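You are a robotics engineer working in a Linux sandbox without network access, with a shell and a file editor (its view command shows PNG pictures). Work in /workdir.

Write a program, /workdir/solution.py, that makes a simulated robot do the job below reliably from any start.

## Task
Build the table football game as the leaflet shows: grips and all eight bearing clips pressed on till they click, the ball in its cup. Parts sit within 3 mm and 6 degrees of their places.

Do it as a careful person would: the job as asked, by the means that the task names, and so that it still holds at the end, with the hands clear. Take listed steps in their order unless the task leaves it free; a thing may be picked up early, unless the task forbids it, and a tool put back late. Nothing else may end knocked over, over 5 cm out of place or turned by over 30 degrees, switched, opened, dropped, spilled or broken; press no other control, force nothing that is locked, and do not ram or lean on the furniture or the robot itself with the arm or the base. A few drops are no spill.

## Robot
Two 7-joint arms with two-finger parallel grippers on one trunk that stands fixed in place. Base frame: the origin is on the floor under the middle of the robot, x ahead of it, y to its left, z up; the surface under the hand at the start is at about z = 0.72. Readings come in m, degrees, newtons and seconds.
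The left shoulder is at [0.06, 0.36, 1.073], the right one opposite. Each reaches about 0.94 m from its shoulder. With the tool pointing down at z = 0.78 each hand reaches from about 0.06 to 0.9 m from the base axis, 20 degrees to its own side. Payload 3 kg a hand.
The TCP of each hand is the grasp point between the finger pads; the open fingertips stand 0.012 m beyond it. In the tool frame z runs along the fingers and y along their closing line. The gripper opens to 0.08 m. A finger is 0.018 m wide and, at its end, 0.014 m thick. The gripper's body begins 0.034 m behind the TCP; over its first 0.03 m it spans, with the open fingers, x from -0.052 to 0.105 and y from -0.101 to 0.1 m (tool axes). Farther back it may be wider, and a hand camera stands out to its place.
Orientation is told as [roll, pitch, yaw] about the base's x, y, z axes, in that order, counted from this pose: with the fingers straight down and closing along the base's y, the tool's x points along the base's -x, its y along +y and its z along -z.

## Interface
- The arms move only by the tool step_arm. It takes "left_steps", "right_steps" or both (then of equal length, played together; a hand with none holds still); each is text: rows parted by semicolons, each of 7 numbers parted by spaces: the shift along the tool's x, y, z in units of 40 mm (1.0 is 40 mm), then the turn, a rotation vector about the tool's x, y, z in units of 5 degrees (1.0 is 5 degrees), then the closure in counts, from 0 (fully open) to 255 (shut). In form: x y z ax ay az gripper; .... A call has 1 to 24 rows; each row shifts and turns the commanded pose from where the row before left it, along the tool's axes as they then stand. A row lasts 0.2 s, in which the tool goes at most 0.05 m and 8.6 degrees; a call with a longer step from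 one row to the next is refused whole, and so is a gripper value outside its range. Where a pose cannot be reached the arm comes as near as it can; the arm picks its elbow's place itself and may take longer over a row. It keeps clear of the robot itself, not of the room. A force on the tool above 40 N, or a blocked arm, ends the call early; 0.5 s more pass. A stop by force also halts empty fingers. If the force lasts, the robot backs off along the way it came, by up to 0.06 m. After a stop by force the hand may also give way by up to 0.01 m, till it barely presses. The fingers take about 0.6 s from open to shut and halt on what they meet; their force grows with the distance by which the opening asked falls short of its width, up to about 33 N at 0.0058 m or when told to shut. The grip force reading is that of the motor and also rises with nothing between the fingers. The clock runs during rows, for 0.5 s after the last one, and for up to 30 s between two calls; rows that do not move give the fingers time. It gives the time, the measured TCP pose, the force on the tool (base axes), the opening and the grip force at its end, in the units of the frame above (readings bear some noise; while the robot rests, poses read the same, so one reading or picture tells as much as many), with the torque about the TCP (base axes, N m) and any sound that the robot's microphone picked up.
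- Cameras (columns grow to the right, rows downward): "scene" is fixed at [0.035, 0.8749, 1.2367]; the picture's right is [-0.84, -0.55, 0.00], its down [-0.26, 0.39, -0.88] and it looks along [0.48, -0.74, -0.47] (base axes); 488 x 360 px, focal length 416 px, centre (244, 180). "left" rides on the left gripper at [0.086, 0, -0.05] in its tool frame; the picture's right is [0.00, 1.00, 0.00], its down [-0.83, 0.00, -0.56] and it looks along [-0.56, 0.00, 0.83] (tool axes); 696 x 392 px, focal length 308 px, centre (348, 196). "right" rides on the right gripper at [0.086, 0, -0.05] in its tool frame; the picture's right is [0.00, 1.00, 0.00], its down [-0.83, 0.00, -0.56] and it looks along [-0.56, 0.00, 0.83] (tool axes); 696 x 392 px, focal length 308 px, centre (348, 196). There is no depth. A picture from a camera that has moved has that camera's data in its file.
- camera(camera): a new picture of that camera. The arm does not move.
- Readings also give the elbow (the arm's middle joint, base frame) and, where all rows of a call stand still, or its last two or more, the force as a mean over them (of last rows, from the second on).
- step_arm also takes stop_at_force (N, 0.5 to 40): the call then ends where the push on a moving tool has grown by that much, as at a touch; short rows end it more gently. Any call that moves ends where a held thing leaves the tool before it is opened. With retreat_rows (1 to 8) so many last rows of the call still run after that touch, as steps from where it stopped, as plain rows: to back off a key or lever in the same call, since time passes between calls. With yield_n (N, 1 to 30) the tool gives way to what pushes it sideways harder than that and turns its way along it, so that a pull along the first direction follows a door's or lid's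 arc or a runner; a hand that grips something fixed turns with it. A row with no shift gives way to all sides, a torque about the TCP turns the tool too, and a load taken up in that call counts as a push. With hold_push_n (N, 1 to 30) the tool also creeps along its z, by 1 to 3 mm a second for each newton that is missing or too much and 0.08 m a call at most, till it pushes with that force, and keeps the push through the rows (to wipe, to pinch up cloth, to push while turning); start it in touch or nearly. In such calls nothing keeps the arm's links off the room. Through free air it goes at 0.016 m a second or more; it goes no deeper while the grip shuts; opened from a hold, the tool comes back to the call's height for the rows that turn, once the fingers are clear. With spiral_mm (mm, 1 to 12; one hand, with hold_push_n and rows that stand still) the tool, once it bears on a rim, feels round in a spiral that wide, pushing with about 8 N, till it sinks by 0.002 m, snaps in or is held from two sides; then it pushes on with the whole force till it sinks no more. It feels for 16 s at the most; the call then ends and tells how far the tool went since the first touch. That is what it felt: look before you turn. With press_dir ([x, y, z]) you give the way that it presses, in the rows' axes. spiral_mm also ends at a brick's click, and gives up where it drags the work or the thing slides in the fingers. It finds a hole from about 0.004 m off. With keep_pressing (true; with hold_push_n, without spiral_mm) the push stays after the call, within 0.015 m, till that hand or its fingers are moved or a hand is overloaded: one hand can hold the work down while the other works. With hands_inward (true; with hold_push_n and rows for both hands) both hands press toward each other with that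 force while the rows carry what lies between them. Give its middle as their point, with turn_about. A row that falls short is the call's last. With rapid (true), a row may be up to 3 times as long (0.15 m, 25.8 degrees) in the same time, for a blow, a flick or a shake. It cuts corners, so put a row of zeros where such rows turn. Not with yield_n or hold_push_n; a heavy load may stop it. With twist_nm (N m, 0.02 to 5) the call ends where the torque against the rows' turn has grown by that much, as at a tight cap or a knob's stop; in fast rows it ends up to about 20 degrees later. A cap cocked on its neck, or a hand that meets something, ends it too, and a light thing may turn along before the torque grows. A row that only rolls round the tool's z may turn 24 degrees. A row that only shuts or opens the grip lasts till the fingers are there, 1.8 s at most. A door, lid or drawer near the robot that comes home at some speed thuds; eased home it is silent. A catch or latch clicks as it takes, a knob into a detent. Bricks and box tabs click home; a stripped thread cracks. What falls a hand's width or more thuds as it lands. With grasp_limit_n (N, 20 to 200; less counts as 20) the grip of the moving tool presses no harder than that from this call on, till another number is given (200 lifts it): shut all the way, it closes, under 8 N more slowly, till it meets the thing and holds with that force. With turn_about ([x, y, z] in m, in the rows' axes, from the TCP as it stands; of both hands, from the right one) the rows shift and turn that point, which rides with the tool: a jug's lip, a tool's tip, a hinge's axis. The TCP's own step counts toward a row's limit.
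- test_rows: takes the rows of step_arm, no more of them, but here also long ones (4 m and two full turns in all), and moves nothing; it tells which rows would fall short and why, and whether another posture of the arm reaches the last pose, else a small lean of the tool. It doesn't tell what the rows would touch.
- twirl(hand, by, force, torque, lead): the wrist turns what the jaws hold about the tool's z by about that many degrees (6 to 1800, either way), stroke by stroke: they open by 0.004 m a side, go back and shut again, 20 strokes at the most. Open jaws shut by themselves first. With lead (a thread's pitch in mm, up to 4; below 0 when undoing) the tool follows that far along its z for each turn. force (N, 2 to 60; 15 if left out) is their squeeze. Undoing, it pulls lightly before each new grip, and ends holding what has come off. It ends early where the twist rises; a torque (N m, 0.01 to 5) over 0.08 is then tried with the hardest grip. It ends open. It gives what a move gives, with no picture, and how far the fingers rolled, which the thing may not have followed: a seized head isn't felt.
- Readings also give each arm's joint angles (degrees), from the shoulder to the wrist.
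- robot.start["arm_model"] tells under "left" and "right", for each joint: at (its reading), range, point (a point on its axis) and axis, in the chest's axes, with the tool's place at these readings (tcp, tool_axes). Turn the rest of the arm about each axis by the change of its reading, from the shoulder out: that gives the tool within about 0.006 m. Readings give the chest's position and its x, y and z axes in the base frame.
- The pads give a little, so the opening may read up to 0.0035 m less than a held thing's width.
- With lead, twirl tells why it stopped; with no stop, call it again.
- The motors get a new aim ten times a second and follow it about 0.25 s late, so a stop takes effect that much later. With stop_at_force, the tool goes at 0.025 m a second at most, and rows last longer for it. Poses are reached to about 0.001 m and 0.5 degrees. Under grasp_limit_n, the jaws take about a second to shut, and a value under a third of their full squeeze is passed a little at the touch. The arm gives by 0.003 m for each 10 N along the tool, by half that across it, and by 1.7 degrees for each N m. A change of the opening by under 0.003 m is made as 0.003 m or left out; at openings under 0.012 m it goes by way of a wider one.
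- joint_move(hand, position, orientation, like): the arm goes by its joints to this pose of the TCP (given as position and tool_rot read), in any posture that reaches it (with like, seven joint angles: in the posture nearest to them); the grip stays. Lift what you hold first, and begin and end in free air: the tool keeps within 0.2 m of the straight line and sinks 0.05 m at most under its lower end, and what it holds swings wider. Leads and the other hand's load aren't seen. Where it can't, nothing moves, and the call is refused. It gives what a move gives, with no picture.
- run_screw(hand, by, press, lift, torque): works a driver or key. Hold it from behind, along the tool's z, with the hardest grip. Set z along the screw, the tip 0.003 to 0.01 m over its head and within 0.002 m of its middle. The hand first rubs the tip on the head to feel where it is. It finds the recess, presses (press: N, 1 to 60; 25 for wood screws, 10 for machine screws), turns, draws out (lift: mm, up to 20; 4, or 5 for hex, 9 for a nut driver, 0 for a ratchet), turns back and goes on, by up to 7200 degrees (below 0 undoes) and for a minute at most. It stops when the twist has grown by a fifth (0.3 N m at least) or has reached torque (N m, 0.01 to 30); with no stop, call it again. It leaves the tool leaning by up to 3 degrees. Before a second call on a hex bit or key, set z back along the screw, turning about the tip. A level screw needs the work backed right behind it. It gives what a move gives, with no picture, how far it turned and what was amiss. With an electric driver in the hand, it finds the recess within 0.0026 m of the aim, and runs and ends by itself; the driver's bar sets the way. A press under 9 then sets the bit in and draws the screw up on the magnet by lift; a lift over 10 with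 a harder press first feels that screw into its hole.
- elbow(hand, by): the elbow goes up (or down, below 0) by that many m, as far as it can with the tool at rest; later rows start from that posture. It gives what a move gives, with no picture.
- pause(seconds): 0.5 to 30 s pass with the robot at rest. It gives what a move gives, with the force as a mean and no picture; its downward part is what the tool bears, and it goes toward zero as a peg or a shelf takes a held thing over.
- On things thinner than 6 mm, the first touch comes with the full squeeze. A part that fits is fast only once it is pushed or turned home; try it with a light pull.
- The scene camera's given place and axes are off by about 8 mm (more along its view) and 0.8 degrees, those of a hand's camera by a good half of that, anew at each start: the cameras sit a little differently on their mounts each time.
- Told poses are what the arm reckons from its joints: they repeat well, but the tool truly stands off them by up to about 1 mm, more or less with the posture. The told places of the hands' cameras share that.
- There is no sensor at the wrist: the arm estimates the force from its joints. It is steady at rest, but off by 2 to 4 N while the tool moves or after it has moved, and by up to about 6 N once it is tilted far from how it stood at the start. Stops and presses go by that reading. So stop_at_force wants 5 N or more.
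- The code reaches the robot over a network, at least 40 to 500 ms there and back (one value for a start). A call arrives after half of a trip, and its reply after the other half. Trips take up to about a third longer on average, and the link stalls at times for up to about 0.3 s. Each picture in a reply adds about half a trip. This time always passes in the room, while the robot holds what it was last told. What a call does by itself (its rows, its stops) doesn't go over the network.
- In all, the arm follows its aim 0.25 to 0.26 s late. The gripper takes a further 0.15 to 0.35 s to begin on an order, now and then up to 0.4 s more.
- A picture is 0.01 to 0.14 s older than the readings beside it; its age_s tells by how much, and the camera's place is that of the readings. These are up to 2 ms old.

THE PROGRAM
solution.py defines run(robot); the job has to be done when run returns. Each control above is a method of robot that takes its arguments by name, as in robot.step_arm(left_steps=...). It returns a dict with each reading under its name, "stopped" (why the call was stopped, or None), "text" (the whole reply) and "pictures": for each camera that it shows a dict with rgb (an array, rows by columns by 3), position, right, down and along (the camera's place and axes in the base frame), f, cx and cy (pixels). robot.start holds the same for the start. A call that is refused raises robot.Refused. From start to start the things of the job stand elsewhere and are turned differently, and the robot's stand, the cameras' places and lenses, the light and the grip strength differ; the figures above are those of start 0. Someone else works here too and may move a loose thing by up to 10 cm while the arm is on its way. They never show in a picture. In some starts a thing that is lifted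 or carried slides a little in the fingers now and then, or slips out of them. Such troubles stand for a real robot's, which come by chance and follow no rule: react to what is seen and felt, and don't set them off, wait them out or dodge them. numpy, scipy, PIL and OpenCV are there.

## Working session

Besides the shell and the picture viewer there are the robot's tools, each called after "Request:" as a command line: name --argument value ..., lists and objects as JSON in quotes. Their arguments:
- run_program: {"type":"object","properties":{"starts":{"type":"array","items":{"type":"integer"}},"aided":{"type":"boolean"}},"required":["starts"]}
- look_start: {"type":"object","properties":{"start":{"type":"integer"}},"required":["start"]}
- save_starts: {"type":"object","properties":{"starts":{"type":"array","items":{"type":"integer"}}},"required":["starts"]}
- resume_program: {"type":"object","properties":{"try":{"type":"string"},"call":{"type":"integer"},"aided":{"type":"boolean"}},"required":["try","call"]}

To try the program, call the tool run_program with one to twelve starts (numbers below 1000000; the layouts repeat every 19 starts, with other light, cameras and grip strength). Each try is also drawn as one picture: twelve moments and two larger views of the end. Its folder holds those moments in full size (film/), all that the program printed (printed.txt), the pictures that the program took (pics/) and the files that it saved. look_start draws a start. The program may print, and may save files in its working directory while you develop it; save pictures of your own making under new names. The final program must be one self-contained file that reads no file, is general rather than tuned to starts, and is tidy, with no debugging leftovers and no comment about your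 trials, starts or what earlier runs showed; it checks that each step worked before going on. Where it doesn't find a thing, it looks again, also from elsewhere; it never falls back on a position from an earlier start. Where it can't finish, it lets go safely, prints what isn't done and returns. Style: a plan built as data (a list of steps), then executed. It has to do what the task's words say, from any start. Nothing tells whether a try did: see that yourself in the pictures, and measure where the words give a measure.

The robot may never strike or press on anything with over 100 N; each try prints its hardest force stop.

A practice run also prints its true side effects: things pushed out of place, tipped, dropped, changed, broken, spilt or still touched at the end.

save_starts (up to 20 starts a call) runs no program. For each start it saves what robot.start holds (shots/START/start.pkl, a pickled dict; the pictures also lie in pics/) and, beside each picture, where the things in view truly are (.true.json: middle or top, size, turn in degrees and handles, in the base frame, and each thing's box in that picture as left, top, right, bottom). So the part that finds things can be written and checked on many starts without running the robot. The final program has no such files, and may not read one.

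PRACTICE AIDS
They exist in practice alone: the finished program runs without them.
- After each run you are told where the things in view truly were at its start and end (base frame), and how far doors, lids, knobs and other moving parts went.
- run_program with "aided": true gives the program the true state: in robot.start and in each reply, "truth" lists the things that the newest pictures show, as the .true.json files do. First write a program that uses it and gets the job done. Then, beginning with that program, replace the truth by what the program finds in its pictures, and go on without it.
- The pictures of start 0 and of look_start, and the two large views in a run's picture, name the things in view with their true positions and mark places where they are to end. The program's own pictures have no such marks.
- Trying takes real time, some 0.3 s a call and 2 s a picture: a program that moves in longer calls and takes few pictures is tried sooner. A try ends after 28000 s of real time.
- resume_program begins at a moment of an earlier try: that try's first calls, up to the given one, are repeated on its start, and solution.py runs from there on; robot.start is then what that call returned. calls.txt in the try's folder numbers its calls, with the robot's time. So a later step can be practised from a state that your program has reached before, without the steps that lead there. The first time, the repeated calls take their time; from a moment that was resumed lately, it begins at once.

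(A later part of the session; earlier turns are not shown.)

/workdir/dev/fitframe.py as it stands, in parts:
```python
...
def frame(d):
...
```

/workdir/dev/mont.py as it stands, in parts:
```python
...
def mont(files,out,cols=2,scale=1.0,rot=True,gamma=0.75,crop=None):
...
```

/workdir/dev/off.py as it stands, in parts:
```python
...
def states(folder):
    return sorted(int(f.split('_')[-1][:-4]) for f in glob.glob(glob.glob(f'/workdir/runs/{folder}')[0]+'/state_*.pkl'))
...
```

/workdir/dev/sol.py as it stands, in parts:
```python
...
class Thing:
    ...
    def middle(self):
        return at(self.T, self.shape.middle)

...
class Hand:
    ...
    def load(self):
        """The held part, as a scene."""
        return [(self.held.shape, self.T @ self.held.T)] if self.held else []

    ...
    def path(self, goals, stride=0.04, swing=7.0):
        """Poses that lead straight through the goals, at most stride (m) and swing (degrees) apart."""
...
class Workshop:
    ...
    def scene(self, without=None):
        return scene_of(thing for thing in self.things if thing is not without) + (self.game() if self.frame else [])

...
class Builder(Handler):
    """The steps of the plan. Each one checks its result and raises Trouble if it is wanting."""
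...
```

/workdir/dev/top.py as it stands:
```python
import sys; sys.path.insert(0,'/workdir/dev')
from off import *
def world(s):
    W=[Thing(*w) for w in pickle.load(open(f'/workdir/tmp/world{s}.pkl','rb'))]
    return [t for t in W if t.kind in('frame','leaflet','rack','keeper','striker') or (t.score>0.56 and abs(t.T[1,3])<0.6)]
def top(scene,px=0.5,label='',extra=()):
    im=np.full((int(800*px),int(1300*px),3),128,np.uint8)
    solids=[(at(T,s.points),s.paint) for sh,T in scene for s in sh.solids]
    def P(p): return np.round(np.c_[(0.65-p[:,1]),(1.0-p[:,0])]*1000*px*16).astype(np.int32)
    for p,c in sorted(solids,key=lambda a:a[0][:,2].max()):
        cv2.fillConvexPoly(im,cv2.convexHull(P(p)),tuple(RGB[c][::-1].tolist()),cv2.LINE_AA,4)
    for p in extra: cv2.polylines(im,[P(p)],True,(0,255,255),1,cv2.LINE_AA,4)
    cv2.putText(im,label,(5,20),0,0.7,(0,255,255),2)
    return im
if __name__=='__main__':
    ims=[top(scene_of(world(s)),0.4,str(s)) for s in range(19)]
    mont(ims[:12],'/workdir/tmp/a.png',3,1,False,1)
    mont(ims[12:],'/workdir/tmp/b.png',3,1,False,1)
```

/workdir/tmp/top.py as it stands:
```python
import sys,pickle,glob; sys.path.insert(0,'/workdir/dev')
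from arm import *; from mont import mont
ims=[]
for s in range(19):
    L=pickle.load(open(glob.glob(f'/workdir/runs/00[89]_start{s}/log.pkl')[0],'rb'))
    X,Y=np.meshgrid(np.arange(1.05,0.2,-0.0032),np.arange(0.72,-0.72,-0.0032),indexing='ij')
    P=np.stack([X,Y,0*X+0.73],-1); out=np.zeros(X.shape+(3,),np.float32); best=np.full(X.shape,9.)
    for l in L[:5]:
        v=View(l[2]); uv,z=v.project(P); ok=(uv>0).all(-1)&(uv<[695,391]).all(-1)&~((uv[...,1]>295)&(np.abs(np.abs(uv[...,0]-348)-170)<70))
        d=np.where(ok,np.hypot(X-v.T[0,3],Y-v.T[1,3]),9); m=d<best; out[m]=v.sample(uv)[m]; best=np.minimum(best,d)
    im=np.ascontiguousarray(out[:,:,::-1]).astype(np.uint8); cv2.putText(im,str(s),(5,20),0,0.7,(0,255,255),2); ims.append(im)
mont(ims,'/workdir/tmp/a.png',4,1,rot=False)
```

Request:
run_program --starts '[300,304,201,202,203,205,206,207,208,210,212,213]' --aided true

```text
start 300: the program ran to its end; ended at 1320 s after 844 calls; force stops 0; side effects: none; picture: runs/032_start300/film.png
truly, at the start (base frame, m): table football frame middle [0.478, -0.113, 0.763], turned -91.0 degrees; keeper rod middle [0.54, -0.438, 0.763], turned 90.0 degrees; striker rod middle [0.6, -0.438, 0.763], turned -90.0 degrees; red goal middle [0.657, -0.278, 0.744], turned -72.0 degrees; striker rod middle [0.54, 0.258, 0.763], turned 90.0 degrees; keeper rod middle [0.6, 0.258, 0.763], turned -90.0 degrees; blue goal middle [0.663, 0.23, 0.744], turned -136.0 degrees; game ball middle [0.293, 0.366, 0.73], turned 71.0 degrees; rod grip middle [0.334, -0.337, 0.73], turned -174.0 degrees; rod grip middle [0.402, -0.529, 0.73], turned 111.0 degrees; bearing clip middle [0.468, -0.374, 0.729], turned -69.0 degrees; bearing clip middle [0.44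, -0.317, 0.729], turned -121.0 degrees; bearing clip middle [0.317, -0.467, 0.729], turned 4.0 degrees; rod grip middle [0.487, 0.24, 0.73], turned -29.0 degrees; rod grip middle [0.461, 0.344, 0.73], turned 1.0 degrees; bearing clip middle [0.406, 0.198, 0.729], turned -41.0 degrees
truly, at the end (base frame, m): table football frame middle [0.529, -0.115, 0.763], turned -91.0 degrees; keeper rod middle [0.428, -0.131, 0.771], turned -1.0 degrees; striker rod middle [0.562, -0.132, 0.771], turned 179.0 degrees; red goal middle [0.377, -0.117, 0.757], turned 89.0 degrees; striker rod middle [0.495, -0.107, 0.771], turned -1.0 degrees; keeper rod middle [0.629, -0.107, 0.771], turned 179.0 degrees; blue goal middle [0.68, -0.12, 0.757], turned -91.0 degrees; game ball middle [0.53, -0.027, 0.811], turned 70.0 degrees; rod grip middle [0.427, -0.27, 0.782], turned -1.0 degrees; rod grip middle [0.561, -0.271, 0.782], turned -1.0 degrees; bearing clip middle [0.63, -0.028, 0.796], turned -90.0 degrees; bearing clip middle [0.428, -0.208, 0.796], turned 89.0 degrees; bearing clip middle [0.494, -0.209, 0.796], turned -91.0 degrees; bearing clip middle [0.562, -0.21, 0.796], turned 89.0 degrees; rod grip middle [0.497, 0.032, 0.782], turned 179.0 degrees; rod grip middle [0.631, 0.032, 0.782], turned -176.0 degrees
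press clip on the blue keeper rod at the cup's wall: the right hand fell short by 29 mm (stopped in row 1 (right hand): the held thing left the tool; the commanded pose is now the measured one)
SHOVE [ 49. -49.]
built
calls 844 t 1320 cpu 202 real 1891

start 304: the program ran to its end; ended at 1362 s after 819 calls; force stops 0; side effects: none; picture: runs/032_start304/film.png
truly, at the start (base frame, m): table football frame middle [0.498, 0.045, 0.763], turned -91.0 degrees; keeper rod middle [0.54, -0.338, 0.763], turned 90.0 degrees; striker rod middle [0.6, -0.338, 0.763], turned -90.0 degrees; red goal middle [0.587, -0.154, 0.744], turned 88.0 degrees; striker rod middle [0.54, 0.358, 0.763], turned 90.0 degrees; keeper rod middle [0.6, 0.358, 0.763], turned -90.0 degrees; blue goal middle [0.39, 0.344, 0.744], turned 151.0 degrees; game ball middle [0.695, 0.374, 0.73], turned 124.0 degrees; rod grip middle [0.448, -0.315, 0.73], turned 137.0 degrees; rod grip middle [0.32, -0.267, 0.73], turned 157.0 degrees; bearing clip middle [0.428, -0.203, 0.729], turned -38.0 degrees; bearing clip middle [0.482, -0.132, 0.729], turned 164.0 degrees; bearing clip middle [0.396, -0.283, 0.729], turned -104.0 degrees; bearing clip middle [0.489, -0.389, 0.729], turned -61.0 degrees; rod grip middle [0.453, 0.271, 0.73], turned -61.0 degrees; rod grip middle [0.427, 0.448, 0.73], turned -55.0 degrees
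truly, at the end (base frame, m): table football frame middle [0.454, 0.048, 0.763], turned -92.0 degrees; keeper rod middle [0.354, 0.036, 0.771], turned 178.0 degrees; striker rod middle [0.487, 0.032, 0.771], turned 178.0 degrees; red goal middle [0.302, 0.051, 0.757], turned 88.0 degrees; striker rod middle [0.42, 0.06, 0.771], turned -2.0 degrees; keeper rod middle [0.554, 0.053, 0.771], turned 178.0 degrees; blue goal middle [0.605, 0.038, 0.757], turned -92.0 degrees; game ball middle [0.458, 0.134, 0.811], turned 166.0 degrees; rod grip middle [0.348, -0.103, 0.782], turned 178.0 degrees; rod grip middle [0.481, -0.107, 0.782], turned 178.0 degrees; bearing clip middle [0.492, 0.134, 0.796], turned 88.0 degrees; bearing clip middle [0.558, 0.131, 0.796], turned -92.0 degrees; bearing clip middle [0.416, -0.045, 0.796], turned -92.0 degrees; bearing clip middle [0.484, -0.048, 0.796], turned 88.0 degrees; rod grip middle [0.561, 0.192, 0.782], turned 178.0 degrees; rod grip middle [0.426, 0.199, 0.782], turned 178.0 degrees
SHOVE [-49.  49.]
built
calls 819 t 1362 cpu 190 real 1942

start 201: the program ran to its end; ended at 1613 s after 996 calls; force stops 0; side effects: none; picture: runs/032_start201/film.png
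truly, at the start (base frame, m): table football frame middle [0.598, -0.045, 0.763], turned 88.0 degrees; keeper rod middle [0.69, -0.388, 0.763], turned 90.0 degrees; striker rod middle [0.75, -0.388, 0.763], turned -90.0 degrees; red goal middle [0.543, -0.463, 0.744], turned 114.0 degrees; striker rod middle [0.69, 0.308, 0.763], turned 90.0 degrees; keeper rod middle [0.75, 0.308, 0.763], turned -90.0 degrees; blue goal middle [0.52, 0.277, 0.744], turned -106.0 degrees; game ball middle [0.635, 0.149, 0.73], turned -104.0 degrees; rod grip middle [0.6, -0.286, 0.73], turned 120.0 degrees; rod grip middle [0.609, -0.435, 0.73], turned 118.0 degrees; bearing clip middle [0.468, -0.325, 0.729], turned 91.0 degrees; bearing clip middle [0.522, -0.292, 0.729], turned 142.0 degrees; bearing clip middle [0.468, -0.234, 0.729], turned 54.0 degrees; bearing clip middle [0.631, -0.218, 0.729], turned -132.0 degrees; rod grip middle [0.595, 0.214, 0.73], turned -38.0 degrees; rod grip middle [0.599, 0.331, 0.73], turned -19.0 degrees
truly, at the end (base frame, m): table football frame middle [0.597, -0.018, 0.763], turned 89.0 degrees; keeper rod middle [0.697, -0.005, 0.771], turned -1.0 degrees; striker rod middle [0.563, -0.002, 0.771], turned 178.0 degrees; red goal middle [0.749, -0.019, 0.757], turned -91.0 degrees; striker rod middle [0.63, -0.03, 0.771], turned 178.0 degrees; keeper rod middle [0.497, -0.025, 0.771], turned -1.0 degrees; blue goal middle [0.445, -0.011, 0.757], turned 89.0 degrees; game ball middle [0.595, -0.106, 0.811], turned -101.0 degrees; rod grip middle [0.7, 0.134, 0.782], turned -2.0 degrees; rod grip middle [0.567, 0.137, 0.782], turned -2.0 degrees; bearing clip middle [0.565, 0.077, 0.796], turned -91.0 degrees; bearing clip middle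 [0.695, -0.108, 0.796], turned 89.0 degrees; bearing clip middle [0.499, 0.079, 0.796], turned 89.0 degrees; bearing clip middle [0.629, -0.106, 0.796], turned 89.0 degrees; rod grip middle [0.492, -0.164, 0.782], turned -1.0 degrees; rod grip middle [0.627, -0.169, 0.782], turned 178.0 degrees
make room: the fingers did not shut on the clip as they should
SHOVE [ 0. 70.]
built
calls 996 t 1613 cpu 243 real 2232

start 202: the program ran to its end; ended at 2702 s after 1613 calls; force stops 0; side effects: none; picture: runs/032_start202/film.png
truly, at the start (base frame, m): table football frame middle [0.447, 0.027, 0.763], turned 89.0 degrees; keeper rod middle [0.54, -0.338, 0.763], turned 90.0 degrees; striker rod middle [0.6, -0.338, 0.763], turned -90.0 degrees; red goal middle [0.66, -0.024, 0.744], turned 97.0 degrees; striker rod middle [0.54, 0.358, 0.763], turned 90.0 degrees; keeper rod middle [0.6, 0.358, 0.763], turned -90.0 degrees; blue goal middle [0.309, 0.296, 0.744], turned -79.0 degrees; game ball middle [0.477, 0.205, 0.73], turned -53.0 degrees; rod grip middle [0.32, -0.273, 0.73], turned 131.0 degrees; rod grip middle [0.488, -0.315, 0.73], turned 174.0 degrees; bearing clip middle [0.534, -0.137, 0.729], turned -58.0 degrees; bearing clip middle [0.43, -0.122, 0.729], turned -153.0 degrees; bearing clip middle [0.371, -0.14, 0.729], turned 70.0 degrees; bearing clip middle [0.355, -0.358, 0.729], turned -97.0 degrees; rod grip middle [0.46, 0.455, 0.73], turned -50.0 degrees; bearing clip middle [0.35, 0.477, 0.729], turned 11.0 degrees
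truly, at the end (base frame, m): table football frame middle [0.515, 0.084, 0.763], turned 84.0 degrees; keeper rod middle [0.617, 0.091, 0.771], turned -6.0 degrees; striker rod middle [0.484, 0.104, 0.771], turned -6.0 degrees; red goal middle [0.667, 0.072, 0.757], turned -96.0 degrees; striker rod middle [0.549, 0.071, 0.771], turned -6.0 degrees; keeper rod middle [0.415, 0.085, 0.771], turned -6.0 degrees; blue goal middle [0.365, 0.103, 0.757], turned 84.0 degrees; game ball middle [0.506, -0.002, 0.811], turned -136.0 degrees; rod grip middle [0.488, -0.315, 0.73], turned 174.0 degrees; bearing clip middle [0.425, 0.188, 0.796], turned -96.0 degrees; bearing clip middle [0.606, -0.013, 0.796], turned 84.0 degrees; bearing clip middle [0.54, -0.007, 0.796], turned 84.0 degrees; bearing clip middle [0.407, 0.007, 0.796], turned -96.0 degrees; rod grip middle [0.4, -0.053, 0.782], turned 174.0 degrees; rod grip middle [0.534, -0.067, 0.782], turned -6.0 degrees; bearing clip middle [0.624, 0.168, 0.796], turned 84.0 degrees
lower red goal: the left hand fell short by 1 mm (stopped in row 3 (left hand): the held thing left the tool; the commanded pose is now the measured one)
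press clip on the red keeper rod at the cup's wall: the right arm was stopped: stopped (right hand): the held thing left the tool; the commanded pose is now the measured one
press clip on the blue keeper rod at the wall without the cup: the right arm was stopped: stopped (right hand): the held thing left the tool; the commanded pose is now the measured one
SHOVE [60. 60.]
press red grip on the red keeper rod: no hand can reach the place of the grip
press red grip on the red keeper rod: no hand can reach the place of the grip
press red grip on the red keeper rod: no hand can reach the place of the grip
press red grip on the red keeper rod: no hand can reach the place of the grip
press red grip on the red keeper rod: no hand can reach the place of the grip
press red grip on the red keeper rod: no hand can reach the place of the grip
GAVE UP at 17 press red grip on the red keeper rod
press blue grip on the blue keeper rod: the right arm was stopped: stopped (right hand): the held thing left the tool; the commanded pose is now the measured one
ended
calls 1613 t 2702 cpu 484 real 3133

start 203: the program ran to its end; ended at 1631 s after 1062 calls; force stops 0; side effects: none; picture: runs/032_start203/film.png
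truly, at the start (base frame, m): table football frame middle [0.639, 0.001, 0.763], turned -87.0 degrees; keeper rod middle [0.69, -0.338, 0.763], turned 90.0 degrees; striker rod middle [0.75, -0.338, 0.763], turned -90.0 degrees; red goal middle [0.821, -0.154, 0.744], turned 100.0 degrees; striker rod middle [0.69, 0.358, 0.763], turned 90.0 degrees; keeper rod middle [0.75, 0.358, 0.763], turned -90.0 degrees; blue goal middle [0.678, 0.165, 0.744], turned 161.0 degrees; game ball middle [0.59, 0.485, 0.73], turned -80.0 degrees; rod grip middle [0.561, -0.239, 0.73], turned 172.0 degrees; rod grip middle [0.62, -0.36, 0.73], turned 159.0 degrees; bearing clip middle [0.568, -0.147, 0.729], turned 164.0 degrees; bearing clip middle [0.731, -0.154, 0.729], turned 84.0 degrees; bearing clip middle [0.426, -0.252, 0.729], turned 16.0 degrees; bearing clip middle [0.457, -0.15, 0.729], turned -129.0 degrees; rod grip middle [0.569, 0.331, 0.73], turned -66.0 degrees; rod grip middle [0.502, 0.306, 0.73], turned -41.0 degrees
truly, at the end (base frame, m): table football frame middle [0.6, -0.067, 0.763], turned -88.0 degrees; keeper rod middle [0.501, -0.088, 0.771], turned -178.0 degrees; striker rod middle [0.634, -0.084, 0.771], turned 15.0 degrees; red goal middle [0.448, -0.074, 0.757], turned 92.0 degrees; striker rod middle [0.565, -0.06, 0.771], turned -178.0 degrees; keeper rod middle [0.7, -0.055, 0.771], turned -178.0 degrees; blue goal middle [0.751, -0.065, 0.757], turned -88.0 degrees; game ball middle [0.597, 0.021, 0.811], turned 146.0 degrees; rod grip middle [0.505, -0.227, 0.782], turned -178.0 degrees; rod grip middle [0.638, -0.222, 0.782], turned 178.0 degrees; bearing clip middle [0.502, -0.164, 0.796], turned 92.0 degrees; bearing clip middle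 [0.702, -0.158, 0.796], turned 92.0 degrees; bearing clip middle [0.636, -0.16, 0.796], turned 92.0 degrees; bearing clip middle [0.568, -0.162, 0.796], turned -88.0 degrees; rod grip middle [0.696, 0.084, 0.782], turned 2.0 degrees; rod grip middle [0.562, 0.078, 0.782], turned -178.0 degrees
SHOVE [ -0. -70.]
press red grip on the red striker rod: no hand can reach the place of the grip
built
calls 1062 t 1630 cpu 233 real 2329

start 205: the program ran to its end; ended at 1474 s after 903 calls; force stops 0; side effects: none; picture: runs/032_start205/film.png
truly, at the start (base frame, m): table football frame middle [0.478, -0.113, 0.763], turned -91.0 degrees; keeper rod middle [0.54, -0.438, 0.763], turned 90.0 degrees; striker rod middle [0.6, -0.438, 0.763], turned -90.0 degrees; red goal middle [0.657, -0.278, 0.744], turned -72.0 degrees; striker rod middle [0.54, 0.258, 0.763], turned 90.0 degrees; keeper rod middle [0.6, 0.258, 0.763], turned -90.0 degrees; blue goal middle [0.663, 0.23, 0.744], turned -136.0 degrees; game ball middle [0.293, 0.366, 0.73], turned 71.0 degrees; rod grip middle [0.334, -0.337, 0.73], turned -174.0 degrees; rod grip middle [0.402, -0.529, 0.73], turned 111.0 degrees; bearing clip middle [0.437, 0.025, 0.729], turned 69.0 degrees; bearing clip middle [0.468, -0.374, 0.729], turned -69.0 degrees; bearing clip middle [0.44, -0.317, 0.729], turned -121.0 degrees; bearing clip middle [0.317, -0.467, 0.729], turned 4.0 degrees; rod grip middle [0.487, 0.24, 0.73], turned -29.0 degrees; rod grip middle [0.461, 0.344, 0.73], turned 1.0 degrees
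truly, at the end (base frame, m): table football frame middle [0.442, -0.177, 0.763], turned -91.0 degrees; keeper rod middle [0.342, -0.192, 0.771], turned 179.0 degrees; striker rod middle [0.475, -0.194, 0.771], turned 179.0 degrees; red goal middle [0.29, -0.178, 0.757], turned 89.0 degrees; striker rod middle [0.408, -0.167, 0.771], turned 179.0 degrees; keeper rod middle [0.542, -0.169, 0.771], turned 179.0 degrees; blue goal middle [0.593, -0.182, 0.757], turned -91.0 degrees; game ball middle [0.443, -0.09, 0.811], turned 70.0 degrees; rod grip middle [0.34, -0.331, 0.782], turned 179.0 degrees; rod grip middle [0.473, -0.333, 0.782], turned 163.0 degrees; bearing clip middle [0.409, -0.089, 0.796], turned 89.0 degrees; bearing clip middle [0.343, -0.088, 0.796], turned -91.0 degrees; bearing clip middle [0.341, -0.27, 0.796], turned -91.0 degrees; bearing clip middle [0.406, -0.271, 0.796], turned 89.0 degrees; rod grip middle [0.41, -0.028, 0.782], turned -1.0 degrees; rod grip middle [0.544, -0.03, 0.782], turned 179.0 degrees
SHOVE [-49. -49.]
built
calls 903 t 1474 cpu 201 real 2229

start 206: the program ran to its end; ended at 2310 s after 1306 calls; force stops 0; side effects: none; picture: runs/032_start206/film.png
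truly, at the start (base frame, m): table football frame middle [0.545, -0.003, 0.763], turned -102.0 degrees; keeper rod middle [0.59, -0.388, 0.763], turned 90.0 degrees; striker rod middle [0.65, -0.388, 0.763], turned -90.0 degrees; red goal middle [0.361, -0.436, 0.744], turned 130.0 degrees; striker rod middle [0.59, 0.308, 0.763], turned 90.0 degrees; keeper rod middle [0.65, 0.308, 0.763], turned -90.0 degrees; blue goal middle [0.387, 0.201, 0.744], turned 2.0 degrees; game ball middle [0.465, 0.455, 0.73], turned 139.0 degrees; rod grip middle [0.536, -0.282, 0.73], turned 164.0 degrees; rod grip middle [0.537, -0.42, 0.73], turned 173.0 degrees; bearing clip middle [0.376, -0.186, 0.729], turned 137.0 degrees; bearing clip middle [0.451, -0.227, 0.729], turned -36.0 degrees; bearing clip middle [0.433, -0.408, 0.729], turned -121.0 degrees; bearing clip middle [0.564, -0.208, 0.729], turned -156.0 degrees; rod grip middle [0.542, 0.227, 0.73], turned -46.0 degrees; rod grip middle [0.504, 0.354, 0.73], turned -32.0 degrees
truly, at the end (base frame, m): table football frame middle [0.545, 0.038, 0.763], turned -102.0 degrees; keeper rod middle [0.44, 0.045, 0.771], turned 168.0 degrees; striker rod middle [0.574, 0.017, 0.771], turned 168.0 degrees; red goal middle [0.395, 0.066, 0.757], turned 78.0 degrees; striker rod middle [0.513, 0.053, 0.771], turned -12.0 degrees; keeper rod middle [0.645, 0.027, 0.771], turned -12.0 degrees; blue goal middle [0.693, 0.004, 0.757], turned -102.0 degrees; game ball middle [0.465, 0.455, 0.73], turned 139.0 degrees; rod grip middle [0.415, -0.092, 0.782], turned -4.0 degrees; rod grip middle [0.546, -0.119, 0.782], turned -11.0 degrees; bearing clip middle [0.427, -0.034, 0.796], turned 78.0 degrees; bearing clip middle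 [0.66, 0.103, 0.796], turned -102.0 degrees; bearing clip middle [0.492, -0.047, 0.796], turned 78.0 degrees; bearing clip middle [0.596, 0.117, 0.796], turned -102.0 degrees; rod grip middle [0.449, 0.409, 0.73], turned 126.0 degrees; rod grip middle [0.504, 0.354, 0.73], turned -32.0 degrees
SHOVE [ 0. 85.]
press red grip on the red keeper rod: the fingers did not shut on the grip as they should
press blue grip on the blue striker rod: no hand can reach the place of the grip
press blue grip on the blue striker rod: no hand can reach the place of the grip
press blue grip on the blue striker rod: no hand can reach the place of the grip
press blue grip on the blue striker rod: no hand can reach the place of the grip
press blue grip on the blue striker rod: no hand can reach the place of the grip
press blue grip on the blue striker rod: no hand can reach the place of the grip
GAVE UP at 19 press blue grip on the blue striker rod
press blue grip on the blue keeper rod: no hand can reach the place of the grip
press blue grip on the blue keeper rod: no hand can reach the place of the grip
press blue grip on the blue keeper rod: no hand can reach the place of the grip
press blue grip on the blue keeper rod: no hand can reach the place of the grip
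press blue grip on the blue keeper rod: no hand can reach the place of the grip
press blue grip on the blue keeper rod: no hand can reach the place of the grip
GAVE UP at 20 press blue grip on the blue keeper rod
calls 1306 t 2310 cpu 480 real 2813

start 207: the program ran to its end; ended at 1243 s after 796 calls; force stops 0; side effects: none; picture: runs/032_start207/film.png
truly, at the start (base frame, m): table football frame middle [0.57, 0.011, 0.763], turned -78.0 degrees; keeper rod middle [0.64, -0.338, 0.763], turned 90.0 degrees; striker rod middle [0.7, -0.338, 0.763], turned -90.0 degrees; red goal middle [0.552, -0.285, 0.744], turned -61.0 degrees; striker rod middle [0.64, 0.358, 0.763], turned 90.0 degrees; keeper rod middle [0.7, 0.358, 0.763], turned -90.0 degrees; blue goal middle [0.796, 0.248, 0.744], turned -71.0 degrees; game ball middle [0.457, 0.543, 0.73], turned -27.0 degrees; rod grip middle [0.476, -0.198, 0.73], turned 114.0 degrees; rod grip middle [0.476, -0.352, 0.73], turned 167.0 degrees; bearing clip middle [0.576, -0.213, 0.729], turned 74.0 degrees; bearing clip middle [0.419, -0.417, 0.729], turned 147.0 degrees; bearing clip middle [0.767, -0.171, 0.729], turned -98.0 degrees; bearing clip middle [0.456, -0.279, 0.729], turned 0.0 degrees; rod grip middle [0.548, 0.315, 0.73], turned -38.0 degrees; rod grip middle [0.525, 0.41, 0.73], turned -27.0 degrees
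truly, at the end (base frame, m): table football frame middle [0.618, 0.021, 0.763], turned -77.0 degrees; keeper rod middle [0.524, -0.018, 0.771], turned 13.0 degrees; striker rod middle [0.654, 0.013, 0.771], turned 14.0 degrees; red goal middle [0.471, -0.017, 0.757], turned 103.0 degrees; striker rod middle [0.583, 0.023, 0.771], turned 13.0 degrees; keeper rod middle [0.713, 0.054, 0.771], turned 13.0 degrees; blue goal middle [0.767, 0.053, 0.757], turned -77.0 degrees; game ball middle [0.598, 0.106, 0.811], turned -151.0 degrees; rod grip middle [0.555, -0.154, 0.782], turned 13.0 degrees; rod grip middle [0.686, -0.122, 0.782], turned 13.0 degrees; bearing clip middle [0.606, -0.079, 0.796], turned 103.0 degrees; bearing clip middle [0.672, -0.063, 0.796], turned 103.0 degrees; bearing clip middle [0.631, 0.114, 0.796], turned -77.0 degrees; bearing clip middle [0.542, -0.094, 0.796], turned -77.0 degrees; rod grip middle [0.551, 0.158, 0.782], turned 13.0 degrees; rod grip middle [0.681, 0.189, 0.782], turned -167.0 degrees
SHOVE [49. 49.]
built
calls 796 t 1243 cpu 179 real 2124

start 208: the program ran to its end; ended at 1333 s after 851 calls; force stops 0; side effects: none; picture: runs/032_start208/film.png
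truly, at the start (base frame, m): table football frame middle [0.619, 0.03, 0.763], turned -87.0 degrees; keeper rod middle [0.69, -0.288, 0.763], turned 90.0 degrees; striker rod middle [0.75, -0.288, 0.763], turned -90.0 degrees; red goal middle [0.535, -0.324, 0.744], turned -159.0 degrees; striker rod middle [0.69, 0.408, 0.763], turned 90.0 degrees; keeper rod middle [0.75, 0.408, 0.763], turned -90.0 degrees; blue goal middle [0.662, 0.204, 0.744], turned 118.0 degrees; game ball middle [0.552, 0.269, 0.73], turned 6.0 degrees; rod grip middle [0.628, -0.208, 0.73], turned 157.0 degrees; rod grip middle [0.634, -0.386, 0.73], turned 141.0 degrees; bearing clip middle [0.644, -0.123, 0.729], turned -11.0 degrees; bearing clip middle [0.58, -0.161, 0.729], turned -51.0 degrees; bearing clip middle [0.479, -0.189, 0.729], turned -152.0 degrees; bearing clip middle [0.565, -0.235, 0.729], turned 58.0 degrees; rod grip middle [0.608, 0.375, 0.73], turned -25.0 degrees; rod grip middle [0.514, 0.382, 0.73], turned -53.0 degrees
truly, at the end (base frame, m): table football frame middle [0.62, 0.074, 0.763], turned -87.0 degrees; keeper rod middle [0.521, 0.052, 0.771], turned 3.0 degrees; striker rod middle [0.655, 0.061, 0.771], turned -177.0 degrees; red goal middle [0.469, 0.062, 0.757], turned 93.0 degrees; striker rod middle [0.586, 0.082, 0.771], turned -177.0 degrees; keeper rod middle [0.72, 0.09, 0.771], turned -177.0 degrees; blue goal middle [0.772, 0.08, 0.757], turned -87.0 degrees; game ball middle [0.616, 0.16, 0.811], turned -146.0 degrees; rod grip middle [0.529, -0.087, 0.782], turned 3.0 degrees; rod grip middle [0.663, -0.078, 0.782], turned 180.0 degrees; bearing clip middle [0.526, -0.027, 0.796], turned 93.0 degrees; bearing clip middle [0.515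, 0.155, 0.796], turned -86.0 degrees; bearing clip middle [0.592, -0.023, 0.796], turned 93.0 degrees; bearing clip middle [0.715, 0.167, 0.796], turned -87.0 degrees; rod grip middle [0.578, 0.22, 0.782], turned 3.0 degrees; rod grip middle [0.712, 0.229, 0.782], turned 3.0 degrees
lower blue goal: the fingers did not shut on the goal as they should
SHOVE [ 0. 85.]
built
calls 851 t 1333 cpu 172 real 2278

start 210: the program ran to its end; ended at 1345 s after 813 calls; force stops 0; side effects: none; picture: runs/032_start210/film.png
truly, at the start (base frame, m): table football frame middle [0.557, -0.084, 0.763], turned -94.0 degrees; keeper rod middle [0.64, -0.438, 0.763], turned 90.0 degrees; striker rod middle [0.7, -0.438, 0.763], turned -90.0 degrees; red goal middle [0.505, -0.257, 0.744], turned 161.0 degrees; striker rod middle [0.64, 0.258, 0.763], turned 90.0 degrees; keeper rod middle [0.7, 0.258, 0.763], turned -90.0 degrees; blue goal middle [0.758, 0.169, 0.744], turned -90.0 degrees; game ball middle [0.47, 0.068, 0.73], turned 70.0 degrees; rod grip middle [0.561, -0.408, 0.73], turned 160.0 degrees; rod grip middle [0.531, -0.524, 0.73], turned 111.0 degrees; bearing clip middle [0.449, -0.397, 0.729], turned -27.0 degrees; bearing clip middle [0.412, -0.278, 0.729], turned -92.0 degrees; bearing clip middle [0.901, -0.352, 0.729], turned 82.0 degrees; bearing clip middle [0.598, -0.554, 0.729], turned -170.0 degrees; rod grip middle [0.41, 0.198, 0.73], turned -41.0 degrees; rod grip middle [0.541, 0.261, 0.73], turned -16.0 degrees
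truly, at the end (base frame, m): table football frame middle [0.585, -0.056, 0.763], turned -95.0 degrees; keeper rod middle [0.483, -0.065, 0.771], turned -5.0 degrees; striker rod middle [0.617, -0.076, 0.771], turned 171.0 degrees; red goal middle [0.433, -0.046, 0.757], turned 85.0 degrees; striker rod middle [0.552, -0.044, 0.771], turned -177.0 degrees; keeper rod middle [0.685, -0.056, 0.771], turned 175.0 degrees; blue goal middle [0.736, -0.072, 0.757], turned -95.0 degrees; game ball middle [0.593, 0.031, 0.811], turned -24.0 degrees; rod grip middle [0.471, -0.203, 0.782], turned 175.0 degrees; rod grip middle [0.605, -0.215, 0.782], turned -5.0 degrees; bearing clip middle [0.477, -0.141, 0.796], turned -95.0 degrees; bearing clip middle [0.543, -0.147, 0.796], turned -95.0 degrees; bearing clip middle [0.692, 0.023, 0.796], turned 85.0 degrees; bearing clip middle [0.611, -0.153, 0.796], turned -96.0 degrees; rod grip middle [0.697, 0.083, 0.782], turned -5.0 degrees; rod grip middle [0.564, 0.094, 0.782], turned 175.0 degrees
make room: the fingers did not shut on the clip as they should
press clip on the red keeper rod at the wall without the cup: the right arm was stopped: stopped (right hand): the held thing left the tool; the commanded pose is now the measured one
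SHOVE [ 0. 55.]
built
calls 813 t 1345 cpu 198 real 2277

start 212: the program ran to its end; ended at 2086 s after 1261 calls; force stops 0; side effects: none; picture: runs/032_start212/film.png
truly, at the start (base frame, m): table football frame middle [0.583, -0.048, 0.763], turned -96.0 degrees; keeper rod middle [0.64, -0.438, 0.763], turned 90.0 degrees; striker rod middle [0.7, -0.438, 0.763], turned -90.0 degrees; red goal middle [0.477, -0.498, 0.744], turned 109.0 degrees; striker rod middle [0.64, 0.258, 0.763], turned 90.0 degrees; keeper rod middle [0.7, 0.258, 0.763], turned -90.0 degrees; blue goal middle [0.568, 0.13, 0.744], turned -12.0 degrees; game ball middle [0.424, 0.195, 0.73], turned -159.0 degrees; rod grip middle [0.461, -0.275, 0.73], turned 140.0 degrees; rod grip middle [0.524, -0.406, 0.73], turned 132.0 degrees; bearing clip middle [0.546, -0.26, 0.729], turned 42.0 degrees; bearing clip middle [0.506, -0.308, 0.729], turned -12.0 degrees; bearing clip middle [0.386, -0.351, 0.729], turned -89.0 degrees; bearing clip middle [0.542, -0.204, 0.729], turned -84.0 degrees; rod grip middle [0.492, 0.191, 0.73], turned -37.0 degrees; rod grip middle [0.6, 0.263, 0.73], turned -45.0 degrees
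truly, at the end (base frame, m): table football frame middle [0.583, 0.021, 0.763], turned -96.0 degrees; keeper rod middle [0.484, 0.016, 0.771], turned -6.0 degrees; striker rod middle [0.614, 0.0, 0.771], turned 174.0 degrees; red goal middle [0.431, 0.033, 0.757], turned 84.0 degrees; striker rod middle [0.551, 0.031, 0.771], turned -6.0 degrees; keeper rod middle [0.683, 0.019, 0.771], turned 179.0 degrees; blue goal middle [0.734, 0.001, 0.757], turned -96.0 degrees; game ball middle [0.424, 0.195, 0.73], turned -159.0 degrees; rod grip middle [0.466, -0.122, 0.782], turned 170.0 degrees; rod grip middle [0.524, -0.406, 0.73], turned 132.0 degrees; bearing clip middle [0.473, -0.063, 0.796], turned 84.0 degrees; bearing clip middle [0.691, 0.097, 0.796], turned -96.0 degrees; bearing clip middle [0.606, -0.077, 0.796], turned -96.0 degrees; bearing clip middle [0.539, -0.07, 0.796], turned -96.0 degrees; rod grip middle [0.565, 0.17, 0.782], turned 174.0 degrees; rod grip middle [0.409, 0.261, 0.73], turned 36.0 degrees
make room: the fingers did not shut on the grip as they should
SHOVE [ 0. 70.]
press red grip on the red striker rod: no hand can reach the place of the grip
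press red grip on the red striker rod: no hand can reach the place of the grip
press red grip on the red striker rod: no hand can reach the place of the grip
press red grip on the red striker rod: no hand can reach the place of the grip
press red grip on the red striker rod: no hand can reach the place of the grip
press red grip on the red striker rod: no hand can reach the place of the grip
GAVE UP at 18 press red grip on the red striker rod
press blue grip on the blue keeper rod: no hand can reach the place of the grip
press blue grip on the blue keeper rod: no hand can reach the place of the grip
press blue grip on the blue keeper rod: no hand can reach the place of the grip
press blue grip on the blue keeper rod: no hand can reach the place of the grip
press blue grip on the blue keeper rod: no hand can reach the place of the grip
press blue grip on the blue keeper rod: no hand can reach the place of the grip
GAVE UP at 20 press blue grip on the blue keeper rod
calls 1261 t 2085 cpu 288 real 3195

start 213: the program ran to its end; ended at 1438 s after 811 calls; force stops 0; side effects: none; picture: runs/032_start213/film.png
truly, at the start (base frame, m): table football frame middle [0.562, -0.001, 0.763], turned -93.0 degrees; keeper rod middle [0.59, -0.338, 0.763], turned 90.0 degrees; striker rod middle [0.65, -0.338, 0.763], turned -90.0 degrees; red goal middle [0.516, -0.179, 0.744], turned 121.0 degrees; striker rod middle [0.59, 0.358, 0.763], turned 90.0 degrees; keeper rod middle [0.65, 0.358, 0.763], turned -90.0 degrees; blue goal middle [0.339, 0.157, 0.744], turned 24.0 degrees; game ball middle [0.796, 0.303, 0.73], turned 152.0 degrees; rod grip middle [0.445, -0.253, 0.73], turned 114.0 degrees; rod grip middle [0.54, -0.31, 0.73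], turned 167.0 degrees; bearing clip middle [0.398, -0.467, 0.729], turned -18.0 degrees; bearing clip middle [0.373, -0.192, 0.729], turned 159.0 degrees; bearing clip middle [0.358, -0.303, 0.729], turned 77.0 degrees; bearing clip middle [0.395, -0.345, 0.729], turned -116.0 degrees; rod grip middle [0.485, 0.298, 0.73], turned -50.0 degrees; rod grip middle [0.401, 0.313, 0.73], turned -3.0 degrees
truly, at the end (base frame, m): table football frame middle [0.515, -0.049, 0.763], turned -93.0 degrees; keeper rod middle [0.414, -0.06, 0.771], turned -3.0 degrees; striker rod middle [0.548, -0.069, 0.771], turned 176.0 degrees; red goal middle [0.364, -0.043, 0.757], turned 86.0 degrees; striker rod middle [0.482, -0.039, 0.771], turned 176.0 degrees; keeper rod middle [0.616, -0.046, 0.771], turned 177.0 degrees; blue goal middle [0.666, -0.061, 0.757], turned -93.0 degrees; game ball middle [0.521, 0.038, 0.811], turned 56.0 degrees; rod grip middle [0.406, -0.199, 0.782], turned -3.0 degrees; rod grip middle [0.539, -0.208, 0.782], turned -3.0 degrees; bearing clip middle [0.476, -0.141, 0.796], turned 87.0 degrees; bearing clip middle [0.555, 0.036, 0.796], turned 87.0 degrees; bearing clip middle [0.62, 0.032, 0.796], turned -94.0 degrees; bearing clip middle [0.41, -0.137, 0.796], turned -94.0 degrees; rod grip middle [0.491, 0.1, 0.782], turned -4.0 degrees; rod grip middle [0.625, 0.093, 0.782], turned -4.0 degrees
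press clip on the blue keeper rod at the cup's wall: the fingers did not shut on the clip as they should
SHOVE [-49. -49.]
built
calls 811 t 1438 cpu 171 real 2325
```

```bash
cd /workdir; for s in 202 203 206 212; do echo "== $s"; grep -n "SHOVE\|make way\|drawn\|TROUBLE\|## STEP 1[7-9]\|## STEP 2" runs/032_start$s/trace.txt | cut -c1-260 | head -24; done
```

```text
== 202
326:   ## STEP 2 lower red goal cpu96 real611
341:   # TROUBLE lower red goal the left hand fell short by 1 mm (stopped in row 3 (left hand): the held thing left the tool; the commanded pose is now the measured one)
650:   # TROUBLE press clip on the red keeper rod at the cup's wall the right arm was stopped: stopped (right hand): the held thing left the tool; the commanded pose is now the measured one
1021:   # TROUBLE press clip on the blue keeper rod at the wall without the cup the right arm was stopped: stopped (right hand): the held thing left the tool; the commanded pose is now the measured one
1158:SHOVE [0.06 0.06]
1175:   # drawn frame [61.11, 58.92]
1179:   ## STEP 17 press red grip on the red keeper rod cpu263 real1891
1180:   # make way [0.5063, 0.0844, 0.763] [('rack', array([0.   , 0.042]), np.float64(2.0256171439783266)), ('rack', array([-0.03,  0.03]), np.float64(0.20812389224118777)), ('rack', array([-0.042,  0.   ]), np.float64(0.3261800409647689)), ('frame', array([-
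1193:   # drawn rack [0.1575, 0.1475]
1196:   # make way [0.5063, 0.0844, 0.763] [('rack', array([-0.   ,  0.042]), np.float64(2.0256171439783266)), ('rack', array([-0.03,  0.03]), np.float64(0.20812389224118777)), ('rack', array([-0.042,  0.   ]), np.float64(0.050634324617677084)), ('frame', arra
1208:   # drawn rack [-1.0435, -0.0493]
1211:   # make way [0.5063, 0.0844, 0.763] [('rack', array([0.001, 0.042]), np.float64(2.0256171439783266)), ('rack', array([-0.029,  0.03 ]), np.float64(0.20812389224118777)), ('rack', array([-0.041,  0.   ]), np.float64(0.3261800409647689)), ('frame', array(
1223:   # drawn rack [0.1747, 0.1054]
1226:   # make way [0.5063, 0.0844, 0.763] [('rack', array([0.001, 0.043]), np.float64(2.0256171439783266)), ('rack', array([-0.029,  0.03 ]), np.float64(0.10690668416289843)), ('rack', array([-0.041,  0.001]), np.float64(0.3261800409647689)), ('frame', array(
1238:   # drawn rack [-0.4298, -0.0763]
1241:   # TROUBLE press red grip on the red keeper rod no hand can reach the place of the grip
1250:   # make way [0.5063, 0.0844, 0.763] [('rack', array([0.001, 0.043]), np.float64(2.0256171439783266)), ('rack', array([-0.029,  0.03 ]), np.float64(0.10690668416289843)), ('rack', array([-0.041,  0.001]), np.float64(0.3261800409647689)), ('frame', array(
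1263:   # drawn rack [-0.0753, -0.1186]
1266:   # make way [0.5063, 0.0844, 0.763] [('rack', array([0.001, 0.043]), np.float64(2.0256171439783266)), ('rack', array([-0.029,  0.031]), np.float64(0.10690668416289843)), ('rack', array([-0.041,  0.001]), np.float64(0.3261800409647689)), ('frame', array(
1278:   # drawn rack [-0.4094, 0.8688]
1281:   # make way [0.5063, 0.0844, 0.763] [('rack', array([0.001, 0.044]), np.float64(2.0256171439783266)), ('rack', array([-0.028,  0.031]), np.float64(0.10690668416289843)), ('rack', array([-0.041,  0.002]), np.float64(0.3261800409647689)), ('frame', array(
1293:   # drawn rack [-0.1667, -0.2836]
1296:   # make way [0.5063, 0.0844, 0.763] [('rack', array([0.001, 0.044]), np.float64(2.0256171439783266)), ('rack', array([-0.028,  0.031]), np.float64(0.10690668416289843)), ('rack', array([-0.041,  0.002]), np.float64(0.3261800409647689)), ('frame', array(
1308:   # drawn rack [-0.4833, -0.4518]
== 203
221:   ## STEP 2 lower red goal cpu48 real460
822:SHOVE [-0.   -0.07]
837:   # drawn frame [-1.09, -68.51]
841:   ## STEP 17 press red grip on the red keeper rod cpu105 real1346
917:   ## STEP 18 press red grip on the red striker rod cpu117 real1481
918:   # make way [0.6396, -0.0668, 0.763] [('rack', array([0.042, 0.   ]), np.float64(0.17163250869892172)), ('rack', array([-0.   , -0.042]), np.float64(4.020734208899211)), ('rack', array([ 0.03, -0.03]), np.float64(0.4716325086989217)), ('frame', array([0.
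935:   # drawn rack [0.1755, 0.3177]
938:   # make way [0.6396, -0.0668, 0.763] [('rack', array([ 0.042, -0.   ]), np.float64(0.17163250869892172)), ('rack', array([-0.   , -0.042]), np.float64(4.020734208899211)), ('rack', array([ 0.03, -0.03]), np.float64(0.4716325086989217)), ('frame', array([
950:   # drawn rack [0.1846, 0.0017]
953:   # make way [0.6396, -0.0668, 0.763] [('rack', array([ 0.042, -0.   ]), np.float64(0.17163250869892172)), ('rack', array([-0.   , -0.042]), np.float64(4.020734208899211)), ('rack', array([ 0.029, -0.03 ]), np.float64(0.38756858745854844)), ('frame', arra
965:   # drawn rack [0.2104, 0.0171]
968:   # make way [0.6396, -0.0668, 0.763] [('rack', array([ 0.042, -0.   ]), np.float64(0.17163250869892172)), ('rack', array([-0.   , -0.042]), np.float64(4.020734208899211)), ('rack', array([ 0.029, -0.03 ]), np.float64(0.38756858745854844)), ('frame', arra
980:   # drawn rack [0.1172, -0.2745]
983:   # TROUBLE press red grip on the red striker rod no hand can reach the place of the grip
992:   # make way [0.6396, -0.0668, 0.763] [('rack', array([ 0.041, -0.   ]), np.float64(0.17163250869892172)), ('rack', array([-0.001, -0.042]), np.float64(4.020734208899211)), ('rack', array([ 0.029, -0.03 ]), np.float64(0.4716325086989217)), ('frame', array
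1005:   # drawn rack [-0.0377, -0.122]
1008:   # make way [0.6396, -0.0668, 0.763] [('rack', array([ 0.041, -0.001]), np.float64(0.38756858745854844)), ('rack', array([-0.001, -0.043]), np.float64(4.020734208899211)), ('rack', array([ 0.029, -0.03 ]), np.float64(0.38756858745854844)), ('frame', arr
1021:   # drawn frame [-42.4, -0.15]
1080:   ## STEP 19 press blue grip on the blue striker rod cpu157 real1744
1175:   ## STEP 20 press blue grip on the blue keeper rod cpu167 real1919
1259:   ## STEP 21 straighten rods cpu176 real2067
1367:   ## STEP 22 place ball cpu220 real2267
1395:   ## STEP 23 straighten rods cpu223 real2298
1420:   ## STEP 24 clear hands cpu233 real2325
== 206
237:   ## STEP 2 lower red goal cpu88 real478
697:SHOVE [0.    0.085]
714:   # drawn frame [0.01, 83.54]
718:   ## STEP 17 press red grip on the red keeper rod cpu134 real1265
736:   # TROUBLE press red grip on the red keeper rod the fingers did not shut on the grip as they should
822:   ## STEP 18 press red grip on the red striker rod cpu149 real1441
823:   # make way [0.5456, 0.0809, 0.763] [('rack', array([0.03, 0.03]), np.float64(0.02618898637924642)), ('rack', array([0.   , 0.042]), np.float64(0.02618898637924642)), ('frame', array([-0.03, -0.03]), np.float64(0.02736888842536518)), ('frame', array([-0.
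840:   # drawn frame [-0.7, -42.61]
906:   ## STEP 19 press blue grip on the blue striker rod cpu164 real1600
916:   # make way [0.5443, 0.0365, 0.763] [('rack', array([0.042, 0.   ]), np.float64(0.032951208450109966)), ('rack', array([0.03, 0.03]), np.float64(0.032951208450109966)), ('rack', array([0.   , 0.042]), np.float64(0.032951208450109966)), ('rack', array([ 0
929:   # drawn rack [-0.5305, -0.0186]
932:   # make way [0.5443, 0.0365, 0.763] [('rack', array([ 0.042, -0.   ]), np.float64(0.032951208450109966)), ('rack', array([0.03, 0.03]), np.float64(0.032951208450109966)), ('rack', array([0.   , 0.042]), np.float64(0.032951208450109966)), ('rack', array([
944:   # drawn rack [-0.3468, 0.1228]
947:   # make way [0.5443, 0.0365, 0.763] [('rack', array([ 0.042, -0.001]), np.float64(0.032951208450109966)), ('rack', array([0.03 , 0.029]), np.float64(0.032951208450109966)), ('rack', array([0.   , 0.041]), np.float64(0.032951208450109966)), ('frame', arra
959:   # drawn rack [0.0499, -0.4105]
962:   # make way [0.5443, 0.0365, 0.763] [('rack', array([ 0.042, -0.001]), np.float64(0.032951208450109966)), ('rack', array([0.03 , 0.029]), np.float64(0.032951208450109966)), ('rack', array([0.   , 0.041]), np.float64(0.032951208450109966)), ('frame', arra
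974:   # drawn rack [-0.2272, 0.2446]
977:   # TROUBLE press blue grip on the blue striker rod no hand can reach the place of the grip
986:   # make way [0.5443, 0.0365, 0.763] [('rack', array([ 0.042, -0.001]), np.float64(0.032951208450109966)), ('rack', array([0.03 , 0.029]), np.float64(0.032951208450109966)), ('rack', array([0.   , 0.041]), np.float64(0.032951208450109966)), ('frame', arra
999:   # drawn rack [0.1844, -0.0289]
1002:   # make way [0.5443, 0.0365, 0.763] [('rack', array([ 0.042, -0.002]), np.float64(0.032951208450109966)), ('rack', array([0.029, 0.028]), np.float64(0.032951208450109966)), ('rack', array([-0.  ,  0.04]), np.float64(0.032951208450109966)), ('frame', arr
1014:   # drawn rack [-0.1217, 0.2345]
1017:   # make way [0.5443, 0.0365, 0.763] [('rack', array([ 0.041, -0.002]), np.float64(0.032951208450109966)), ('rack', array([0.029, 0.028]), np.float64(0.032951208450109966)), ('rack', array([-0.001,  0.04 ]), np.float64(0.032951208450109966)), ('frame', a
1029:   # drawn rack [-0.2999, -0.1838]
== 212
103:   # TROUBLE make room the fingers did not shut on the grip as they should
138:   ## STEP 2 lower red goal cpu39 real306
644:SHOVE [0.   0.07]
661:   # drawn frame [-0.15, 68.68]
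665:   ## STEP 17 press red grip on the red keeper rod cpu95 real1345
767:   ## STEP 18 press red grip on the red striker rod cpu106 real1594
768:   # make way [0.5819, 0.0222, 0.763] [('rack', array([0.   , 0.042]), np.float64(0.021437055667721812)), ('frame', array([-0.03, -0.03]), np.float64(0.023376164533806962)), ('frame', array([-0.   , -0.042]), np.float64(0.02196680054604022))]
785:   # drawn rack [-0.268, 0.0295]
788:   # make way [0.5819, 0.0222, 0.763] [('rack', array([-0.001,  0.042]), np.float64(0.021437055667721812)), ('frame', array([-0.03, -0.03]), np.float64(0.023376164533806962)), ('frame', array([-0.   , -0.042]), np.float64(0.02196680054604022))]
800:   # drawn rack [-0.2732, 0.2937]
803:   # make way [0.5819, 0.0222, 0.763] [('rack', array([-0.   ,  0.042]), np.float64(0.021437055667721812)), ('frame', array([-0.03, -0.03]), np.float64(0.023376164533806962)), ('frame', array([-0.   , -0.042]), np.float64(0.02196680054604022))]
815:   # drawn rack [-0.1763, 0.4194]
818:   # make way [0.5819, 0.0222, 0.763] [('rack', array([-0.   ,  0.042]), np.float64(0.021437055667721812)), ('frame', array([-0.03, -0.03]), np.float64(0.023376164533806962)), ('frame', array([-0.   , -0.042]), np.float64(0.02196680054604022))]
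830:   # drawn rack [0.0691, 0.5898]
833:   # TROUBLE press red grip on the red striker rod no hand can reach the place of the grip
843:   # make way [0.5819, 0.0222, 0.763] [('rack', array([-0.   ,  0.042]), np.float64(0.021437055667721812)), ('frame', array([-0.03, -0.03]), np.float64(0.023376164533806962)), ('frame', array([-0.   , -0.042]), np.float64(0.02196680054604022))]
856:   # drawn rack [-0.1942, -0.1326]
859:   # make way [0.5819, 0.0222, 0.763] [('rack', array([-0.   ,  0.042]), np.float64(0.021437055667721812)), ('frame', array([-0.03, -0.03]), np.float64(0.023376164533806962)), ('frame', array([-0.   , -0.042]), np.float64(0.02196680054604022))]
871:   # drawn rack [-0.2767, -0.1378]
874:   # make way [0.5819, 0.0222, 0.763] [('rack', array([-0.001,  0.043]), np.float64(0.021437055667721812)), ('frame', array([-0.03, -0.03]), np.float64(0.023376164533806962)), ('frame', array([-0.   , -0.042]), np.float64(0.02196680054604022))]
886:   # drawn rack [-0.343, 0.1451]
889:   # make way [0.5819, 0.0222, 0.763] [('rack', array([-0.001,  0.042]), np.float64(0.021437055667721812)), ('frame', array([-0.03, -0.03]), np.float64(0.023376164533806962)), ('frame', array([-0.   , -0.042]), np.float64(0.02196680054604022))]
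901:   # drawn rack [-0.4233, 0.2109]
904:   # TROUBLE press red grip on the red striker rod no hand can reach the place of the grip
```

```bash
cd /workdir; cat > /tmp/v.py <<'E'
import sys; sys.path.insert(0,'/workdir/dev')
from top import *
import re
def first_fail(f):
    n=0
    for l in open(f'/workdir/runs/{f}/trace.txt'):
        if l[0].isdigit(): n=int(l.split()[0])
        if 'no hand can reach' in l: return n
ims=[]
for s in (202,203,206,212):
    f=f'032_start{s}'; n=first_fail(f); ks=states(f); k=min(k for k in ks if k>=n) if s!=203 else max(k for k in ks if k<=n)
    st=pickle.load(open(f'/workdir/runs/{f}/state_{k}.pkl','rb'))
    class R: start=dict(st['readings']); Refused=Exception
    shop=Builder(R); shop.__dict__.update(st['shop'])
    print(s,n,k,shop.frame.T[:2,3],[(a.kind,b) for a,b in shop.drawn.items()],[(t.name,t.middle[:2],round(t.score,2)) for t in shop.things])
    ims.append(top(shop.scene(),0.7,str(s)))
mont(ims,'/workdir/tmp/a.png',2,1,False,1)
E
export OMP_NUM_THREADS=1 OPENBLAS_NUM_THREADS=1; python /tmp/v.py
```

```text
202 947 1207 [0.506 0.088] [('rack', array([-0.002, -0.007]))] [(('rack', ''), array([ 0.572, -0.325]), np.float64(0.64)), (('rack', ''), array([0.57 , 0.345]), np.float64(0.89)), (('leaflet', ''), array([ 0.799, -0.013]), np.float64(225.87)), (('grip', 'red'), array([ 0.488, -0.315]), np.float64(0.94)), (('grip', 'blue'), array([0.451, 0.322]), np.float64(0.89)), (('ring', ''), array([0.356, 0.437]), np.float64(0.93)), (('ball', ''), array([0.399, 0.28 ]), np.float64(0.97)), (('grip', 'blue'), array([ 0.422, -0.33 ]), np.float64(0.91)), (('grip', 'red'), array([ 0.32 , -0.273]), np.float64(0.96))]
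203 730 681 [ 0.64 -0.07] [] [(('rack', ''), array([ 0.721, -0.324]), np.float64(0.75)), (('rack', ''), array([0.723, 0.345]), np.float64(0.66)), (('leaflet', ''), array([0.939, 0.003]), np.float64(222.15)), (('grip', 'blue'), array([0.572, 0.33 ]), np.float64(0.95)), (('grip', 'blue'), array([0.504, 0.307]), np.float64(0.93)), (('grip', 'red'), array([ 0.621, -0.359]), np.float64(0.91)), (('ball', ''), array([0.593, 0.484]), np.float64(0.87)), (('ring', ''), array([0.508, 0.436]), np.float64(0.77))]
206 734 994 [0.544 0.033] [('frame', array([-0.   , -0.043])), ('rack', array([0.001, 0.005]))] [(('rack', ''), array([0.621, 0.295]), np.float64(0.74)), (('rack', ''), array([ 0.62 , -0.376]), np.float64(0.56)), (('leaflet', ''), array([0.851, 0.021]), np.float64(269.14)), (('grip', 'blue'), array([0.504, 0.353]), np.float64(0.96)), (('ring', ''), array([0.405, 0.385]), np.float64(0.93)), (('ball', ''), array([0.465, 0.454]), np.float64(0.81)), (('grip', 'blue'), array([0.45 , 0.409]), np.float64(0.94))]
212 616 876 [0.582 0.019] [('rack', array([ 0.001, -0.   ]))] [(('rack', ''), array([0.669, 0.245]), np.float64(0.88)), (('rack', ''), array([ 0.669, -0.423]), np.float64(0.6)), (('leaflet', ''), array([ 0.883, -0.068]), np.float64(254.32)), (('ring', ''), array([0.455, 0.335]), np.float64(0.93)), (('grip', 'red'), array([ 0.523, -0.406]), np.float64(0.91)), (('ball', ''), array([0.423, 0.195]), np.float64(0.9)), (('clip', ''), array([ 0.484, -0.493]), np.float64(0.52)), (('clip', ''), array([ 0.789, -0.072]), np.float64(0.51)), (('grip', 'blue'), array([0.408, 0.261]), np.float64(0.97)), (('grip', 'blue'), array([0.51 , 0.301]), np.float64(0.93))]
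```

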